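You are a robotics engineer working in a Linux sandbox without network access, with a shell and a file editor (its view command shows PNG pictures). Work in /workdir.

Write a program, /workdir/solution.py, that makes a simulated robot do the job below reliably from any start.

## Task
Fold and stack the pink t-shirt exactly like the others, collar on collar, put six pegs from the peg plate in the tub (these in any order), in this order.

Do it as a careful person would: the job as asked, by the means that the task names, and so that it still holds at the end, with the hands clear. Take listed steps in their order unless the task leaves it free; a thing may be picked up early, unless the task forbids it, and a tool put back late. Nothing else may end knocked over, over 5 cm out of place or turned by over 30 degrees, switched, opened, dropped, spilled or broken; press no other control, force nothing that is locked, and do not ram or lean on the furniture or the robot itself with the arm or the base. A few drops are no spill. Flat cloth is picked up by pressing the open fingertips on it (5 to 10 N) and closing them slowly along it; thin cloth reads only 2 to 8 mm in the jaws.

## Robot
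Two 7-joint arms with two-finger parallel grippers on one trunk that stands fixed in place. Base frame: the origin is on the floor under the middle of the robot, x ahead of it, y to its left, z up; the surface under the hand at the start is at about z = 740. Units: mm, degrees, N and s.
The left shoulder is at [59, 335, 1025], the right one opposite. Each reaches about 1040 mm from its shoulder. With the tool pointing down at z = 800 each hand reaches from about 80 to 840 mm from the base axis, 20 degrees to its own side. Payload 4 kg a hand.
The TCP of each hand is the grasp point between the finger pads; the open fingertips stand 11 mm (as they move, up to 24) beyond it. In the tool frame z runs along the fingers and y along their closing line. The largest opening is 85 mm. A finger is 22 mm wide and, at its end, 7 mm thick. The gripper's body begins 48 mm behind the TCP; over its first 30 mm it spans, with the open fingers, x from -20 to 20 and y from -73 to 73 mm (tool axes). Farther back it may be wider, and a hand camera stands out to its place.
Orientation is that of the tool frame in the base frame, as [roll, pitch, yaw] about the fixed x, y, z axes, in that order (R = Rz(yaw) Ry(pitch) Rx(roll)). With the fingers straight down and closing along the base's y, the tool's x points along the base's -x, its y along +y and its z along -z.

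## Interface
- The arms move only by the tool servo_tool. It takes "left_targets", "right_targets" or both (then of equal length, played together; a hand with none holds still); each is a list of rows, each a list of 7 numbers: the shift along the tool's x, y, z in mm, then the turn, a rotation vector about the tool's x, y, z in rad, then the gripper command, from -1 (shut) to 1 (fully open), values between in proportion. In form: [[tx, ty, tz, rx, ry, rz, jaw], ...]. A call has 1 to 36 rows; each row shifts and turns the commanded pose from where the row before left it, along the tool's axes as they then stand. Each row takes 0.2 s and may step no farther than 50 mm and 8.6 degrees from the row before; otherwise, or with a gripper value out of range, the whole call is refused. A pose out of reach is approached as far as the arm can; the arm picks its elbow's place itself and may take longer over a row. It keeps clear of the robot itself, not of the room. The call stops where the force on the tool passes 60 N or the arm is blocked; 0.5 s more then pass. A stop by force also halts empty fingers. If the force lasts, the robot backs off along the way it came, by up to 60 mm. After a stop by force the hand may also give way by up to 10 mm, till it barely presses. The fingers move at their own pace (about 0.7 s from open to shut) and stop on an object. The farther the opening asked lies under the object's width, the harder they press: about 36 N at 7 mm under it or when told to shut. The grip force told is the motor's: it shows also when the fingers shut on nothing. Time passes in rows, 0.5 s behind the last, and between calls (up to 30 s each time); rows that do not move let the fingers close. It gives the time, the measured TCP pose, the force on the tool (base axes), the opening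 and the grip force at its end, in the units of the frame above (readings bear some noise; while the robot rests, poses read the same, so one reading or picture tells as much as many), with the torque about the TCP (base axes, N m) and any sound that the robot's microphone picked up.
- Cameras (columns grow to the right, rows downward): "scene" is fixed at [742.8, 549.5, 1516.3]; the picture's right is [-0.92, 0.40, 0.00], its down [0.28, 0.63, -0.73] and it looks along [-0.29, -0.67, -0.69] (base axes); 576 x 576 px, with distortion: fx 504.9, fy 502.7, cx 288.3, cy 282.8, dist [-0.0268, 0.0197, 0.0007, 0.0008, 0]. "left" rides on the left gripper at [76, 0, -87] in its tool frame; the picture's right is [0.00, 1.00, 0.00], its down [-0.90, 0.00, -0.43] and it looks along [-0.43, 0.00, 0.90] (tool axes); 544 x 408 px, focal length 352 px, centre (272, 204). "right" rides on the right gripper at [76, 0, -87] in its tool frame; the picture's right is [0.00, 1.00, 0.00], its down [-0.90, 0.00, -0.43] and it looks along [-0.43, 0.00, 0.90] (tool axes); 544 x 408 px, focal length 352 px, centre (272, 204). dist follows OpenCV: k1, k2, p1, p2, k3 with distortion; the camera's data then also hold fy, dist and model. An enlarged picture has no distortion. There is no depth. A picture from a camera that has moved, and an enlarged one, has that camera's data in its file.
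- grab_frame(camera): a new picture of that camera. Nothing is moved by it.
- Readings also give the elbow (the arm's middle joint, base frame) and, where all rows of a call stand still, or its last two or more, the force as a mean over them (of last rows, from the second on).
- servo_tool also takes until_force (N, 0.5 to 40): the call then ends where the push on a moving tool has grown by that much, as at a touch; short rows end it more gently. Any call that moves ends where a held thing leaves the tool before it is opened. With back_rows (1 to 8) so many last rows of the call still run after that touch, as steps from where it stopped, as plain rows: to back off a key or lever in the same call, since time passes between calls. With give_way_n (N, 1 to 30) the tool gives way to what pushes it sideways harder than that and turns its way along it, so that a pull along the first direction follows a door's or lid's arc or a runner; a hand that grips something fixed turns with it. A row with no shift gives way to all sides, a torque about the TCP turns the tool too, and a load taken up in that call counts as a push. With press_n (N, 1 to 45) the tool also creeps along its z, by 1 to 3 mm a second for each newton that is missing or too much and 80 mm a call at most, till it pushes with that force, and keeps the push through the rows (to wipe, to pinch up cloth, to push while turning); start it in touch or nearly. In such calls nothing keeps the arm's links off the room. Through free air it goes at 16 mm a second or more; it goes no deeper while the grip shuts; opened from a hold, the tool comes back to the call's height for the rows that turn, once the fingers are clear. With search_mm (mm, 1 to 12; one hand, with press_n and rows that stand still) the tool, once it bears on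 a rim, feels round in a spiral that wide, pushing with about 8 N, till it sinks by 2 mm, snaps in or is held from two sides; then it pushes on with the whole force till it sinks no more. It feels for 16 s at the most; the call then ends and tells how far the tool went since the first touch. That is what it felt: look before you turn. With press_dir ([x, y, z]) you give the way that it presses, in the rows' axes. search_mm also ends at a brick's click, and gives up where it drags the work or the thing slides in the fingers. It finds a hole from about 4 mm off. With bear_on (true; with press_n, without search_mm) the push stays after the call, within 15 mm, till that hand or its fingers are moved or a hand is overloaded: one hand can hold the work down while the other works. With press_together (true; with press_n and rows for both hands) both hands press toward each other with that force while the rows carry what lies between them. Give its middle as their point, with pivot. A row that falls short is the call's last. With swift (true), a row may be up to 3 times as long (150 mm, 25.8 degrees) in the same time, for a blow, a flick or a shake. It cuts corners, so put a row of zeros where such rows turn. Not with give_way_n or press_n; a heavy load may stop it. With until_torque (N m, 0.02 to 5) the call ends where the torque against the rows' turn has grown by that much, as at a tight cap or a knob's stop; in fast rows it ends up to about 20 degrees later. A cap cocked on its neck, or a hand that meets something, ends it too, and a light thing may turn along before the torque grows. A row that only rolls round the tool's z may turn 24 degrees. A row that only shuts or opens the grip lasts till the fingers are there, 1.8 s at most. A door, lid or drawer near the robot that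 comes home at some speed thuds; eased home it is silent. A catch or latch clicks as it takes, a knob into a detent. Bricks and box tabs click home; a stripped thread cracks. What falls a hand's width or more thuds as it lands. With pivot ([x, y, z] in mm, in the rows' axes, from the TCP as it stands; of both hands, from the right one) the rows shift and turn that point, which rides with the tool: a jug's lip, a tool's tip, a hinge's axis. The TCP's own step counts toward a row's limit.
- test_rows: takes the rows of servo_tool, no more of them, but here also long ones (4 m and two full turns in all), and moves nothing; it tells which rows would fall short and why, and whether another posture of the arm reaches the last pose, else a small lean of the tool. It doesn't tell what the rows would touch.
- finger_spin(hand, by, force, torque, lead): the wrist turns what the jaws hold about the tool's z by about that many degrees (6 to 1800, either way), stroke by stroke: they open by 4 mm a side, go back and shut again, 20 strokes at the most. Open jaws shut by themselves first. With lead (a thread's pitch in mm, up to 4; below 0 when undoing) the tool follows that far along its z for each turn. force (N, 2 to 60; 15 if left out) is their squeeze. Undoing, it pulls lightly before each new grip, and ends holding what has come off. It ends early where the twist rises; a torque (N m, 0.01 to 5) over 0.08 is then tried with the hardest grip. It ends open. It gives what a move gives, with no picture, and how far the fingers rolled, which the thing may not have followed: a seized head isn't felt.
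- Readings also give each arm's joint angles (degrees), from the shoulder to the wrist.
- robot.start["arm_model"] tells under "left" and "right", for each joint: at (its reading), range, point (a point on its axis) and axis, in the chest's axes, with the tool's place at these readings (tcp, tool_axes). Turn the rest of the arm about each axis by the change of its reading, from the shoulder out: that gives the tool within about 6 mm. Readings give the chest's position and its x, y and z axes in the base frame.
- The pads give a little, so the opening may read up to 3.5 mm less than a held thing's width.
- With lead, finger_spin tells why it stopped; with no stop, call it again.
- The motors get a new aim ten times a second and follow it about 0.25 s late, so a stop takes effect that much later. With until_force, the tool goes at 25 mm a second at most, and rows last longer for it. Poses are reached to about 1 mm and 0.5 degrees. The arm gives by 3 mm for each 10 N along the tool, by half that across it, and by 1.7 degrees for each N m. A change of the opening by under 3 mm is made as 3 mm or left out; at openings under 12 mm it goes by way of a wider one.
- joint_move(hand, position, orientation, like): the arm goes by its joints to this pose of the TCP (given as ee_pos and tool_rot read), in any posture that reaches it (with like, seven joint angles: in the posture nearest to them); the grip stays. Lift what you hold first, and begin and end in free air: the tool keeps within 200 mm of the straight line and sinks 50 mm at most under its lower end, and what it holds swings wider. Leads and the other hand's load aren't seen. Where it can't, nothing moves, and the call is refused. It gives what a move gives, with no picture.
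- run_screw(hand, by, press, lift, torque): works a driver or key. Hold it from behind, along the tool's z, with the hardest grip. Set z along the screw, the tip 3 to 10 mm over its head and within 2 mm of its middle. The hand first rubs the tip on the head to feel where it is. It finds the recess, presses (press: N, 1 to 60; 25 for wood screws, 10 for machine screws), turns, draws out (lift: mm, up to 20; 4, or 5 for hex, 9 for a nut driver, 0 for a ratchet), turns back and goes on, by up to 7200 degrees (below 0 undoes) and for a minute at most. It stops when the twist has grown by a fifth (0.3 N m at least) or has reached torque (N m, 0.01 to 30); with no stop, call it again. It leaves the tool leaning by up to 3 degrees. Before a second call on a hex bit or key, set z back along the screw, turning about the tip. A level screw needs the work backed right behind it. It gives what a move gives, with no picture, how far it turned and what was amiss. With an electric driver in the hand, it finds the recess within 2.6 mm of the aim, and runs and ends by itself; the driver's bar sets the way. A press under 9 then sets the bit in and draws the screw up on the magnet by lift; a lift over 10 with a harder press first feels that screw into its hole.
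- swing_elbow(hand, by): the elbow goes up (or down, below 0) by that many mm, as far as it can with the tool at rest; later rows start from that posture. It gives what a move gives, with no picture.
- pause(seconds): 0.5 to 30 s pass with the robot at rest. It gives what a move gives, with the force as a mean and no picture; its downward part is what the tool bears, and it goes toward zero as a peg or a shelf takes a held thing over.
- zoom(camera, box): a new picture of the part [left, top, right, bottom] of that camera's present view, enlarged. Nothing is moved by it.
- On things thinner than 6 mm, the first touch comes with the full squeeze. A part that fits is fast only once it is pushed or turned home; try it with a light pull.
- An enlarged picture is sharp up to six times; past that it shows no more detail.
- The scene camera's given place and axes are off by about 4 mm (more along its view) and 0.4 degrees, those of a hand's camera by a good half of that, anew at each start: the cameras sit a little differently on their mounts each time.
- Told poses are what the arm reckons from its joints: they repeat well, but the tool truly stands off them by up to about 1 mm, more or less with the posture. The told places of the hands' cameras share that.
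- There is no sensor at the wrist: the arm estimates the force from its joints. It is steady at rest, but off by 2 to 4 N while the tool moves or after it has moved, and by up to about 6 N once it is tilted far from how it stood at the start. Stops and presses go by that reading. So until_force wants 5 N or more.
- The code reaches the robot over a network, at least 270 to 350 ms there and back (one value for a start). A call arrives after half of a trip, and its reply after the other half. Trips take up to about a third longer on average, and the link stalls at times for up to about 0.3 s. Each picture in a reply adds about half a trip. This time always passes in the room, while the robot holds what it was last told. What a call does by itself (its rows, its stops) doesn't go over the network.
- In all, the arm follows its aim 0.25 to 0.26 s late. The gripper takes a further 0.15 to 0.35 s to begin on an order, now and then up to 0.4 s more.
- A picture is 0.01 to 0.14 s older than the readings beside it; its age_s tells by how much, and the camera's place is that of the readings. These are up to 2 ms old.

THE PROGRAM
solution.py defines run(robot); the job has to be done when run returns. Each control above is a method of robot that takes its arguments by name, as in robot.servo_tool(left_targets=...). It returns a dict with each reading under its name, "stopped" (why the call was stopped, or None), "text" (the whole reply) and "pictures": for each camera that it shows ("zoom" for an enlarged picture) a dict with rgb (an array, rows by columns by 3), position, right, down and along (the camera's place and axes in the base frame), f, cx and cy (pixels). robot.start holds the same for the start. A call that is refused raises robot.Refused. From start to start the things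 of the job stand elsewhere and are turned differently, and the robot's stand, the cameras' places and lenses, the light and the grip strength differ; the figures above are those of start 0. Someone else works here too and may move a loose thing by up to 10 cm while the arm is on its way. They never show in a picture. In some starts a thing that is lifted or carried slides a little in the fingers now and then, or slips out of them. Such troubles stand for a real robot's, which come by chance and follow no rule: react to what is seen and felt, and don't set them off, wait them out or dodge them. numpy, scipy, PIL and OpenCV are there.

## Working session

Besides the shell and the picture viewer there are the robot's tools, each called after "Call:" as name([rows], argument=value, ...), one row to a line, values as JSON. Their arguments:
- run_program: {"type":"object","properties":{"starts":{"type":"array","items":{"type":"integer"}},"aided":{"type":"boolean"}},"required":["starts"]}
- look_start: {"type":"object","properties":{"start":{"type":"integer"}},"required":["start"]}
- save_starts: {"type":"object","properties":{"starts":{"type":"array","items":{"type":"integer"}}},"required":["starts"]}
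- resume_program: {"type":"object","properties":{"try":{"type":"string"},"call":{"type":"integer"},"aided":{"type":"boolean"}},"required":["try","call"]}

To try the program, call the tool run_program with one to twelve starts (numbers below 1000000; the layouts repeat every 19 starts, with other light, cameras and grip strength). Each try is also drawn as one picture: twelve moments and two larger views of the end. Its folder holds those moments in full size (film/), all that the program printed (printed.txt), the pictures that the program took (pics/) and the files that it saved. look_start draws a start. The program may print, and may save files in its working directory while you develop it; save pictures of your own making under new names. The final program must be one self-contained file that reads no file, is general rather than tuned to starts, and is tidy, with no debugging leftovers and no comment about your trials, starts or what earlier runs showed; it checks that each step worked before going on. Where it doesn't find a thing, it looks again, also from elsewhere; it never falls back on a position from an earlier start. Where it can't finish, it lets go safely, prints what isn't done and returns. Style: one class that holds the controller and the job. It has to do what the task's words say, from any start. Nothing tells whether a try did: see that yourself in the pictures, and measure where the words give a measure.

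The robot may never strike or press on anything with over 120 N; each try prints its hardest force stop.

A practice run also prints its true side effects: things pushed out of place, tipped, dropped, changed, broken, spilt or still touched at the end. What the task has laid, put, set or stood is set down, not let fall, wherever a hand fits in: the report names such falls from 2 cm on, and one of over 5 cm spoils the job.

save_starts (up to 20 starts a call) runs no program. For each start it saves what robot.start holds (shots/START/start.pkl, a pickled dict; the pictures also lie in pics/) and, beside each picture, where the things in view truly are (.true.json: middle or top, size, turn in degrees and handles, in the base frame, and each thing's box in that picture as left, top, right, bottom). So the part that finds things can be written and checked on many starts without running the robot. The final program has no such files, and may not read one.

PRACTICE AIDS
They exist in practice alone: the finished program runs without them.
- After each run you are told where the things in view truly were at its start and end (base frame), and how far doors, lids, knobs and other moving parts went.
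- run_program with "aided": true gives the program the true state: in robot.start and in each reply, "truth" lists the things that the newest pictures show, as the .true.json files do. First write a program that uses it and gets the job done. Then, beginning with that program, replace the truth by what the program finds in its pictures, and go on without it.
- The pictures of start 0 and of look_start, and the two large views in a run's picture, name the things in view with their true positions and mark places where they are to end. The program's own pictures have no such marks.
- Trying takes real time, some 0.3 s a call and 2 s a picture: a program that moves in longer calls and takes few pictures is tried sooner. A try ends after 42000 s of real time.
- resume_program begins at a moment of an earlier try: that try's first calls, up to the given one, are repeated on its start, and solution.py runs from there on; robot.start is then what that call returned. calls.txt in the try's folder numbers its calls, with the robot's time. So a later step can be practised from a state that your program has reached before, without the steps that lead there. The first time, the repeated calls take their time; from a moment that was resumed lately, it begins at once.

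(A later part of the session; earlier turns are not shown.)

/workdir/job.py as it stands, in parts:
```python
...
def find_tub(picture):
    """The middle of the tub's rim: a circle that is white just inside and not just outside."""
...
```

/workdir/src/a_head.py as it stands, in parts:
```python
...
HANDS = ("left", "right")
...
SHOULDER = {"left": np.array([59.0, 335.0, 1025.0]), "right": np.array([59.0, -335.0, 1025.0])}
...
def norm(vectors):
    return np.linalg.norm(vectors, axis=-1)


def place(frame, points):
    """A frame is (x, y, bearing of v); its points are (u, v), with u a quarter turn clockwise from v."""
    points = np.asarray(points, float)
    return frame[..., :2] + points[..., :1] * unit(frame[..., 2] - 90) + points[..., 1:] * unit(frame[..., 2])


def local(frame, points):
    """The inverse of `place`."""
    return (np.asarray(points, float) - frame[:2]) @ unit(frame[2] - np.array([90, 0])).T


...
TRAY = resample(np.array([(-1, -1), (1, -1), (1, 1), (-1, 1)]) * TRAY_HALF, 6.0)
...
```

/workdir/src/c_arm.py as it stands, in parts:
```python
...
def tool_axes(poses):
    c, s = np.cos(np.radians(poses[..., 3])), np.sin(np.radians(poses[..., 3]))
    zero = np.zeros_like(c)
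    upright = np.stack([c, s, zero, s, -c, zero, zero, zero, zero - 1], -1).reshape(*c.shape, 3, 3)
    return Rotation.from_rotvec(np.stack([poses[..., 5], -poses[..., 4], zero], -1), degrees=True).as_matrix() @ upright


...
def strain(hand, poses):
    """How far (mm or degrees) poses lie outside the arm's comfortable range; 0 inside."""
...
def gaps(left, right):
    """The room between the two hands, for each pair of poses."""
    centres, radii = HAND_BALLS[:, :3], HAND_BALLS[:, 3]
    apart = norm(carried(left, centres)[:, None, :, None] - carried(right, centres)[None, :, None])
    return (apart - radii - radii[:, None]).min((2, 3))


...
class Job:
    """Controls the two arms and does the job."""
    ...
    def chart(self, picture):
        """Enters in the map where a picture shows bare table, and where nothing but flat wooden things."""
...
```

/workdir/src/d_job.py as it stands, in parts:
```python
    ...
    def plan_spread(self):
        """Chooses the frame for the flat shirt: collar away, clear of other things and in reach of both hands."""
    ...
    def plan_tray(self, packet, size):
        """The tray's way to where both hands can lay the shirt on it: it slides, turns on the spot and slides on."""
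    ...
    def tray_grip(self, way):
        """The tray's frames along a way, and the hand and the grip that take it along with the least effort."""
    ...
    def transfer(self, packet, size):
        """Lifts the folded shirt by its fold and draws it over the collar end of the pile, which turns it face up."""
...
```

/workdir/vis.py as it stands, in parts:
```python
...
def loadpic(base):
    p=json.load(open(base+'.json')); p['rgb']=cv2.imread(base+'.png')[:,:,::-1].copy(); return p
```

```bash
cd /workdir && cat > tmp/dry48.py <<'EOF'
import sys,pickle,importlib; sys.path.insert(0,'/workdir'); sys.path.insert(0,'/workdir/tmp')
import numpy as np
M=importlib.import_module(sys.argv[1]); globals().update({k:v for k,v in M.__dict__.items() if not k.startswith('__')})
DX=[0,-50,-50,0,-100,0,100,-50,0,-50,-100,0,-50,-50,0,50,-50,50,0]
SPH=np.array([(0,0,10,15),(0,0,-30,28),(0,0,-80,40),(0,0,-140,45),(0,0,-220,48),(0,0,-310,55),(80,0,-90,28)],float)
def body(h,p):
    ax=tool_axes(p); pts=[np.r_[p[:3]+ax@s[:3],s[3]] for s in SPH]; w=p[:3]-310*ax[:,2]; a=w-SHOULDER[h]; d=np.clip(norm(a),110,734); l=a/norm(a); up=np.array([0,0,1])-l[2]*l; up/=norm(up)
    t=(d*d+421**2-314**2)/(2*d); e=SHOULDER[h]+t*l+np.sqrt(max(421**2-t*t,0))*up
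    pts+=[np.r_[w+(e-w)*k,50] for k in(.33,.66,1)]+[np.r_[e+(SHOULDER[h]-e)*k,55] for k in(.25,.5,.75,1)]; return np.array(pts)
class Rb:
    Refused=KeyError; start=pickle.load(open('/workdir/shots/0/start.pkl','rb'))
class D(Job):
    def __init__(s):
        s.L=[]; Job.__init__(s,Rb); s.now=dict(s.now); s.worst=[999,0,0]
        for h in HANDS: s.now[h+'_opening']=4.; s.now[h+'_contact_force']=[0,0,0]
    def log(s,*a): s.L.append(a)
    def move(s,routes,step=48.,resumes=8,**o):
        routes={h:r if isinstance(r,list) else [r] for h,r in routes.items()}
        for i in range(max(map(len,routes.values()))):
            for h,r in routes.items(): g=r[min(i,len(r)-1)]; s.aim[h]=np.array(g[0] if isinstance(g,tuple) else g)
            A,B=(body(h,s.aim[h]) for h in HANDS); w=s.worst
            w[0]=min(w[0],(norm(A[:,None,:3]-B[None,:,:3])-A[:,None,3]-B[None,:,3]).min()); w[1]=max(w[1],*(strain(h,s.aim[h]) for h in HANDS)); w[2]=max(w[2],*(norm(s.aim[h][4:6]) for h in HANDS))
        return True
S=dict(pickle.load(open('tmp/surveys.pkl','rb'))); F={f['name']:f for f in pickle.load(open('tmp/folds.pkl','rb'))}
for g in pickle.load(open('tmp/gaps.pkl','rb')):
    n=g['name']; L=int(n[4:])%19
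    if sys.argv[2:] and L not in map(int,sys.argv[2:]): continue
    j=D()
    for p in S[n]: j.chart(p)
    j.plan_spread(); j.tray=g['home'].copy(); j.ring=g['ring']; j.frame=F[n]['seq'][-1][2]
    way=j.plan_tray(g['packet'],g['size']); cost=j.tray_grip(way)[0]; goal=way[-1]
    legs=[]
    if cost>=70:
        for w in way: legs.append(j.tray_grip([w])[0]); j.tray=w
    j.tray=goal; j.pile=np.r_[place(goal,(5,-6)),goal[2]]
    gap=(np.abs(local(g['packet'],place(goal,TRAY)))-g['size']/2).max(-1).min(); fr=275+DX[L]
    j.transfer(g['packet'],g['size']); t=[l for l in j.L if l[0]=='touch'][0]; tr=[l for l in j.L if l[0]=='transfer'][0]
    print(n.ljust(11),'L%2d'%L,goal.round(),'gap %3.0f jut %3.0f centre %3.0f'%(gap,fr-place(goal,TRAY)[:,0].min(),goal[0]-fr),'plan %3.0f grip %3.0f'%(j.L[0][1][0],cost),np.round(legs),'pinch %3.0f'%t[2],'inset',(g['size'][1]/2-16-tr[1][:,1]).round(),'arms %.0f strain %.0f lean %.0f'%tuple(j.worst),('stray %.0f'%tr[-1] if len(tr)>4 else ''),flush=True)
EOF
(timeout 560 python3 tmp/dry48.py job_v5 > tmp/d_old.txt 2>&1 &) ; timeout 560 python3 tmp/dry48.py job > tmp/d_new.txt 2>&1; sleep 5; echo OLD; grep -E 'L( 6|11|17| 3|18)' tmp/d_old.txt | sort -k2,3; echo NEW; sort -k2,3 tmp/d_new.txt
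```

```text
OLD
028_307     L 3 [ 396. -504. -180.] gap   7 jut  14 centre 121 plan  22 grip  10 [] pinch  24 inset [2. 6.] arms 39 strain 3 lean 53 
025_272     L 6 [ 432. -576. -170.] gap   5 jut  95 centre  57 plan 394 grip 156 [68. 33.  3.] pinch  35 inset [5. 7.] arms 37 strain 13 lean 66 
025_291     L 6 [ 444. -540. -170.] gap  10 jut  83 centre  69 plan 354 grip 170 [75. 33.  3.] pinch  41 inset [ 9. 20.] arms 61 strain 4 lean 72 
028_310     L 6 [ 444. -528. -170.] gap  19 jut  83 centre  69 plan 242 grip 164 [74. 32.  3.] pinch  32 inset [5. 3.] arms 70 strain 1 lean 62 
028_329     L 6 [ 444. -504. -170.] gap  17 jut  83 centre  69 plan 243 grip 175 [82. 26.  3.] pinch  36 inset [0. 4.] arms 81 strain 6 lean 69 
025_277     L11 [ 360. -612. -160.] gap  20 jut  79 centre  85 plan 209 grip 178 [  3. 132.   1.] pinch  28 inset [1. 2.] arms -14 strain 0 lean 63 
025_296     L11 [ 360. -576. -170.] gap  18 jut  67 centre  85 plan 189 grip 184 [  3. 173.   2.] pinch  65 inset [2. 4.] arms 14 strain 3 lean 61 
028_315     L11 [ 348. -612. -160.] gap  16 jut  91 centre  73 plan 243 grip 179 [  3. 140.   1.] pinch  29 inset [2. 4.] arms -8 strain 2 lean 63 
028_334     L11 [ 336. -576. -170.] gap  17 jut  91 centre  61 plan 257 grip 191 [  3. 190.  17.] pinch  30 inset [4. 2.] arms 11 strain 2 lean 60 
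047_429     L11 [ 348. -528. -170.] gap  16 jut  79 centre  73 plan 223 grip 143 [  3. 124.   8.] pinch  31 inset [3. 5.] arms 13 strain 2 lean 61 
025_302     L17 [ 444. -516. -180.] gap   8 jut  16 centre 119 plan  28 grip  20 [] pinch  20 inset [2. 3.] arms 32 strain 3 lean 56 
028_321     L17 [ 456. -540. -160.] gap  14 jut  33 centre 131 plan  57 grip  36 [] pinch  19 inset [3. 4.] arms -12 strain 10 lean 56 
028_322     L18 [ 396. -552. -180.] gap  17 jut  14 centre 121 plan  32 grip  12 [] pinch  22 inset [2. 6.] arms 24 strain 6 lean 52 
047_1051    L 6 [ 456. -552. -160.] gap  15 jut  83 centre  81 plan 157 grip 127 [69. 16.  2.] pinch  23 inset [1. 4.] arms 7 strain 4 lean 56 
047_1018    L11 [ 348. -600. -160.] gap  11 jut  91 centre  73 plan 303 grip 233 [  3. 224.   1.] pinch  82 inset [29. 12.] arms -8 strain 2 lean 61 
038_4768    L18 [ 396. -540. -180.] gap   9 jut  14 centre 121 plan  24 grip  12 [] pinch  22 inset [2. 0.] arms 24 strain 2 lean 60 
038_14774   L11 [ 348. -540. -170.] gap  19 jut  79 centre  73 plan 221 grip 149 [  3. 139.   8.] pinch  37 inset [2. 8.] arms 10 strain 0 lean 62 
038_228022  L 3 [ 408. -516. -180.] gap  18 jut   2 centre 133 plan  23 grip  10 [] pinch  24 inset [1. 3.] arms 38 strain 6 lean 49 
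NEW
025_266     L 0 [ 396. -564. -180.] gap  22 jut  14 centre 121 plan  48 grip  58 [] pinch  19 inset [6. 4.] arms 27 strain 5 lean 52 stray 7
025_268     L 2 [ 396. -540. -170.] gap  17 jut -19 centre 171 plan  22 grip   9 [] pinch  24 inset [3. 4.] arms 3 strain 3 lean 55 stray -2
047_401     L 2 [ 384. -576. -170.] gap  18 jut  -7 centre 159 plan  39 grip   9 [] pinch  23 inset [1. 6.] arms 14 strain 1 lean 58 stray -10
028_307     L 3 [ 396. -516. -180.] gap  19 jut  14 centre 121 plan  23 grip  10 [] pinch  24 inset [2. 6.] arms 39 strain 2 lean 57 stray -2
025_289     L 4 [ 396. -456. -160.] gap 144 jut -57 centre 221 plan  11 grip  10 [] pinch  27 inset [ 2. 12.] arms 10 strain 3 lean 47 stray -13
028_309     L 5 [ 492. -384. -160.] gap 139 jut -53 centre 217 plan   7 grip   7 [] pinch  32 inset [1. 2.] arms 35 strain 9 lean 49 stray 2
025_272     L 6 [ 420. -576. -160.] gap  22 jut 119 centre  45 plan 403 grip 199 [68. 49.  2.] pinch  25 inset [5. 1.] arms -3 strain 1 lean 58 stray 2
025_291     L 6 [ 432. -540. -170.] gap  22 jut  95 centre  57 plan 372 grip 170 [75. 30.  3.] pinch  35 inset [ 3. 20.] arms 57 strain 2 lean 69 stray -21
028_310     L 6 [ 432. -516. -170.] gap  28 jut  95 centre  57 plan 255 grip 164 [74. 26.  3.] pinch  32 inset [5. 3.] arms 66 strain 3 lean 63 stray 0
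028_329     L 6 [ 444. -552. -170.] gap  25 jut  83 centre  69 plan 274 grip 139 [82. 25.  3.] pinch  36 inset [0. 4.] arms 66 strain 0 lean 68 stray -6
028_311     L 7 [ 420. -396. -160.] gap  87 jut -31 centre 195 plan   7 grip   8 [] pinch  29 inset [3. 6.] arms 37 strain 2 lean 46 stray 1
041_406     L 7 [ 420. -396. -160.] gap 108 jut -31 centre 195 plan   7 grip   8 [] pinch  27 inset [-0.  1.] arms 30 strain 5 lean 46 stray -15
047_406     L 7 [ 420. -396. -160.] gap 116 jut -31 centre 195 plan   7 grip   8 [] pinch  32 inset [ 0. 11.] arms 27 strain 0 lean 46 stray -9
025_293     L 8 [ 420. -456. -170.] gap  21 jut   7 centre 145 plan  11 grip  10 [] pinch  24 inset [ 2. 13.] arms 35 strain 5 lean 53 stray -10
041_407     L 8 [ 444. -420. -170.] gap  19 jut -17 centre 169 plan  10 grip  10 [] pinch  26 inset [2. 3.] arms 32 strain 2 lean 53 stray -1
028_313     L 9 [ 396. -516. -180.] gap  16 jut -36 centre 171 plan  22 grip  12 [] pinch  24 inset [0. 7.] arms 32 strain 3 lean 57 stray -5
041_408     L 9 [ 396. -516. -180.] gap  18 jut -36 centre 171 plan  22 grip  12 [] pinch  24 inset [3. 3.] arms 32 strain 2 lean 57 stray 0
025_276     L10 [ 396. -216.  180.] gap 123 jut -86 centre 221 plan   3 grip  15 [] pinch  30 inset [1. 4.] arms 32 strain 6 lean 42 stray -2
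025_277     L11 [ 348. -612. -160.] gap  31 jut  91 centre  73 plan 235 grip 178 [  3. 158.   1.] pinch  28 inset [1. 2.] arms -6 strain 2 lean 63 stray -2
025_296     L11 [ 348. -564. -170.] gap  27 jut  79 centre  73 plan 220 grip 241 [  3. 241.  18.] pinch  65 inset [2. 4.] arms 6 strain 3 lean 61 stray -5
028_315     L11 [ 336. -612. -160.] gap  28 jut 103 centre  61 plan 270 grip 182 [  3. 173.   0.] pinch  29 inset [2. 4.] arms -3 strain 0 lean 59 stray -7
028_334     L11 [ 336. -624. -160.] gap  21 jut 103 centre  61 plan 297 grip 170 [  3. 140.   0.] pinch  30 inset [4. 2.] arms -1 strain 3 lean 63 stray -5
047_429     L11 [ 336. -612. -160.] gap  24 jut 103 centre  61 plan 263 grip 177 [  3. 141.   0.] pinch  31 inset [3. 5.] arms 2 strain 2 lean 61 stray -10
025_297     L12 [ 396. -516. -180.] gap  16 jut -36 centre 171 plan  22 grip   9 [] pinch  20 inset [ 1. 15.] arms 22 strain 1 lean 52 stray -13
028_316     L12 [ 396. -540. -180.] gap  23 jut -36 centre 171 plan  24 grip   9 [] pinch  24 inset [6. 2.] arms 33 strain 6 lean 56 stray 4
041_411     L12 [ 384. -552. -180.] gap  20 jut -24 centre 159 plan  30 grip   9 [] pinch  24 inset [0. 1.] arms 15 strain 6 lean 52 stray -0
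041_412     L13 [ 396. -528. -180.] gap  15 jut -36 centre 171 plan  24 grip  13 [] pinch  24 inset [2. 4.] arms 34 strain 0 lean 56 stray 1
025_281     L15 [ 456. -444. -170.] gap  19 jut  21 centre 131 plan  15 grip  11 [] pinch  23 inset [1. 9.] arms 37 strain 6 lean 47 stray -9
041_414     L15 [ 468. -420. -170.] gap  21 jut   9 centre 143 plan  13 grip  11 [] pinch  27 inset [2. 3.] arms 24 strain 5 lean 52 stray -2
025_302     L17 [ 432. -516. -180.] gap  20 jut  28 centre 107 plan  52 grip  20 [] pinch  20 inset [2. 3.] arms 32 strain 9 lean 52 stray -3
028_321     L17 [ 444. -540. -160.] gap  23 jut  45 centre 119 plan  77 grip  42 [] pinch  19 inset [3. 4.] arms 20 strain 9 lean 47 stray -12
028_322     L18 [ 396. -552. -180.] gap  17 jut  14 centre 121 plan  32 grip  12 [] pinch  22 inset [2. 6.] arms 24 strain 6 lean 52 stray 2
047_1026    L 0 [ 396. -552. -180.] gap  24 jut  14 centre 121 plan  41 grip  57 [] pinch  18 inset [4. 5.] arms 32 strain 1 lean 56 stray -16
047_1009    L 2 [ 396. -540. -180.] gap  23 jut -36 centre 171 plan  24 grip  10 [] pinch  27 inset [1. 2.] arms 32 strain 6 lean 55 stray 4
047_1051    L 6 [ 432. -528. -170.] gap  27 jut  95 centre  57 plan 256 grip  77 [69. 10.  3.] pinch  23 inset [1. 4.] arms 33 strain 10 lean 52 stray -34
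038_1717    L 7 [ 408. -408. -160.] gap 115 jut -19 centre 183 plan   7 grip   8 [] pinch  28 inset [ 1. 11.] arms 33 strain 2 lean 46 stray -8
047_1071    L 7 [ 408. -408. -160.] gap 101 jut -19 centre 183 plan   7 grip   8 [] pinch  23 inset [2. 5.] arms 26 strain 2 lean 42 stray 1
047_1015    L 8 [ 468. -396. -170.] gap  18 jut -41 centre 193 plan  10 grip  10 [] pinch  27 inset [ 3. 11.] arms 27 strain 5 lean 53 stray -14
047_1054    L 9 [ 396. -516. -170.] gap  23 jut -19 centre 171 plan  19 grip  12 [] pinch  24 inset [ 2. 10.] arms 33 strain 0 lean 56 stray -14
047_1018    L11 [ 336. -624. -160.] gap  30 jut 103 centre  61 plan 284 grip 212 [  3. 207.   0.] pinch  37 inset [6. 6.] arms -4 strain 2 lean 64 stray 5
047_1000    L12 [ 384. -552. -180.] gap  20 jut -24 centre 159 plan  30 grip   9 [] pinch  23 inset [4. 4.] arms 11 strain 3 lean 56 stray 2
047_1041    L15 [ 468. -456. -170.] gap  25 jut   9 centre 143 plan  17 grip  11 [] pinch  26 inset [1. 6.] arms 39 strain 5 lean 47 stray -7
038_4768    L18 [ 396. -552. -180.] gap  20 jut  14 centre 121 plan  37 grip  12 [] pinch  22 inset [2. 0.] arms 24 strain 4 lean 56 stray 8
038_97851   L 1 [ 384. -600. -170.] gap  20 jut  -7 centre 159 plan  69 grip  11 [] pinch  22 inset [3. 6.] arms 12 strain 2 lean 62 stray -2
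038_58904   L 4 [ 396. -432. -160.] gap 129 jut -57 centre 221 plan  10 grip  10 [] pinch  28 inset [ 1. 11.] arms 24 strain 0 lean 49 stray -11
038_14774   L11 [ 336. -528. -170.] gap  29 jut  91 centre  61 plan 265 grip 191 [  3. 191.  18.] pinch  37 inset [2. 8.] arms 12 strain 0 lean 62 stray -5
038_19016   L16 [ 396. -468. -170.] gap  22 jut -19 centre 171 plan  11 grip   9 [] pinch  25 inset [4. 3.] arms 35 strain 5 lean 44 stray -3
038_228022  L 3 [ 408. -516. -180.] gap  18 jut   2 centre 133 plan  23 grip  10 [] pinch  24 inset [1. 3.] arms 38 strain 6 lean 49 stray -4
038_633337  L10 [ 396. -216.  180.] gap 122 jut -86 centre 221 plan   3 grip  15 [] pinch  27 inset [0. 2.] arms 25 strain 12 lean 35 stray 6
038_503513  L13 [ 396. -528. -180.] gap  23 jut -36 centre 171 plan  24 grip  13 [] pinch  24 inset [6. 2.] arms 40 strain 5 lean 57 stray 11
038_380225  L16 [ 396. -468. -170.] gap  15 jut -19 centre 171 plan  11 grip   9 [] pinch  26 inset [3. 3.] arms 37 strain 4 lean 49 stray 7
```

```bash
cd /workdir && cat > tmp/tub48.py <<'EOF'
import sys,pickle,glob,os; sys.path.insert(0,'/workdir'); sys.path.insert(0,'/workdir/tmp')
import numpy as np, job, job_v5
from vis import loadpic
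from job import norm
for r in sorted(glob.glob('runs/047_start*')+glob.glob('runs/038_start*'))[int(sys.argv[1])::2]:
    fs=[f for f in sorted(glob.glob(r+'/pics/*.json')) if '/000_' not in f and 'true' not in f and 'scene' not in f]
    R=[]
    for f in fs:
        p={k:(np.array(v) if isinstance(v,list) else v) for k,v in loadpic(f[:-5]).items()}; R.append((f[-14:-5],job_v5.find_tub(p),job.find_tub(p)))
    m=np.median([b for _,a,b in R if b is not None],0)
    both=[norm(a-b) for _,a,b in R if a is not None and b is not None]
    print(r[5:],len(R),'old',sum(a is not None for _,a,b in R),'new',sum(b is not None for _,a,b in R),'lost',[n for n,a,b in R if a is not None and b is None],'far',[(n,(b-m).round()) for n,a,b in R if b is not None and norm(b-m)>25],'shift %.1f'%max(both),flush=True)
EOF
(timeout 560 python3 tmp/tub48.py 0 > tmp/t0.txt 2>&1 &) ; timeout 560 python3 tmp/tub48.py 1 > tmp/t1.txt 2>&1; sleep 8; cat tmp/t0.txt tmp/t1.txt
```

```text
038_start14774 40 old 22 new 22 lost [] far [] shift 0.5
038_start19016 35 old 21 new 21 lost [] far [] shift 1.7
038_start380225 35 old 20 new 21 lost [] far [] shift 1.8
038_start503513 35 old 22 new 22 lost [] far [] shift 0.5
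038_start633337 34 old 20 new 20 lost [] far [] shift 1.1
038_start893006 13 old 11 new 11 lost [] far [] shift 0.0
047_start1000 35 old 23 new 23 lost [] far [] shift 1.4
047_start1015 36 old 22 new 22 lost [] far [] shift 0.0
047_start1026 41 old 20 new 24 lost [] far [] shift 1.9
047_start1051 45 old 27 new 27 lost [] far [] shift 0.0
047_start1071 35 old 21 new 21 lost [] far [] shift 0.0
047_start406 35 old 21 new 21 lost [] far [] shift 0.7
038_start1717 34 old 20 new 20 lost [] far [] shift 0.6
038_start228022 34 old 21 new 21 lost [] far [] shift 1.1
038_start4768 34 old 21 new 21 lost [] far [] shift 0.5
038_start58904 34 old 18 new 18 lost [] far [] shift 0.7
038_start779071 34 old 21 new 21 lost [] far [] shift 0.0
038_start97851 37 old 18 new 23 lost [] far [] shift 2.1
047_start1009 35 old 22 new 22 lost [] far [] shift 0.6
047_start1018 43 old 22 new 22 lost [] far [] shift 0.0
047_start1041 35 old 22 new 25 lost [] far [] shift 2.1
047_start1054 36 old 22 new 22 lost [] far [] shift 0.0
047_start401 35 old 8 new 8 lost [] far [] shift 1.3
047_start429 42 old 23 new 23 lost [] far [] shift 2.0
```

```bash
cd /workdir && ls && wc -l src/*.py job.py solution.py
```

```text
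__pycache__
build.sh
core.py
dev.py
devjob.py
devlib.py
exp1.py
exp2.py
fake.py
final.py
job.py
mk.py
mm.py
mont.py
om.py
pics
runs
see.py
shots
solution.py
src
start0
strip.py
tmp
vis.py
   162 src/a_head.py
   148 src/b_see.py
   303 src/c_arm.py
   658 src/d_job.py
   115 src/e_pegs.py
  1386 job.py
  1312 solution.py
  4084 total
```

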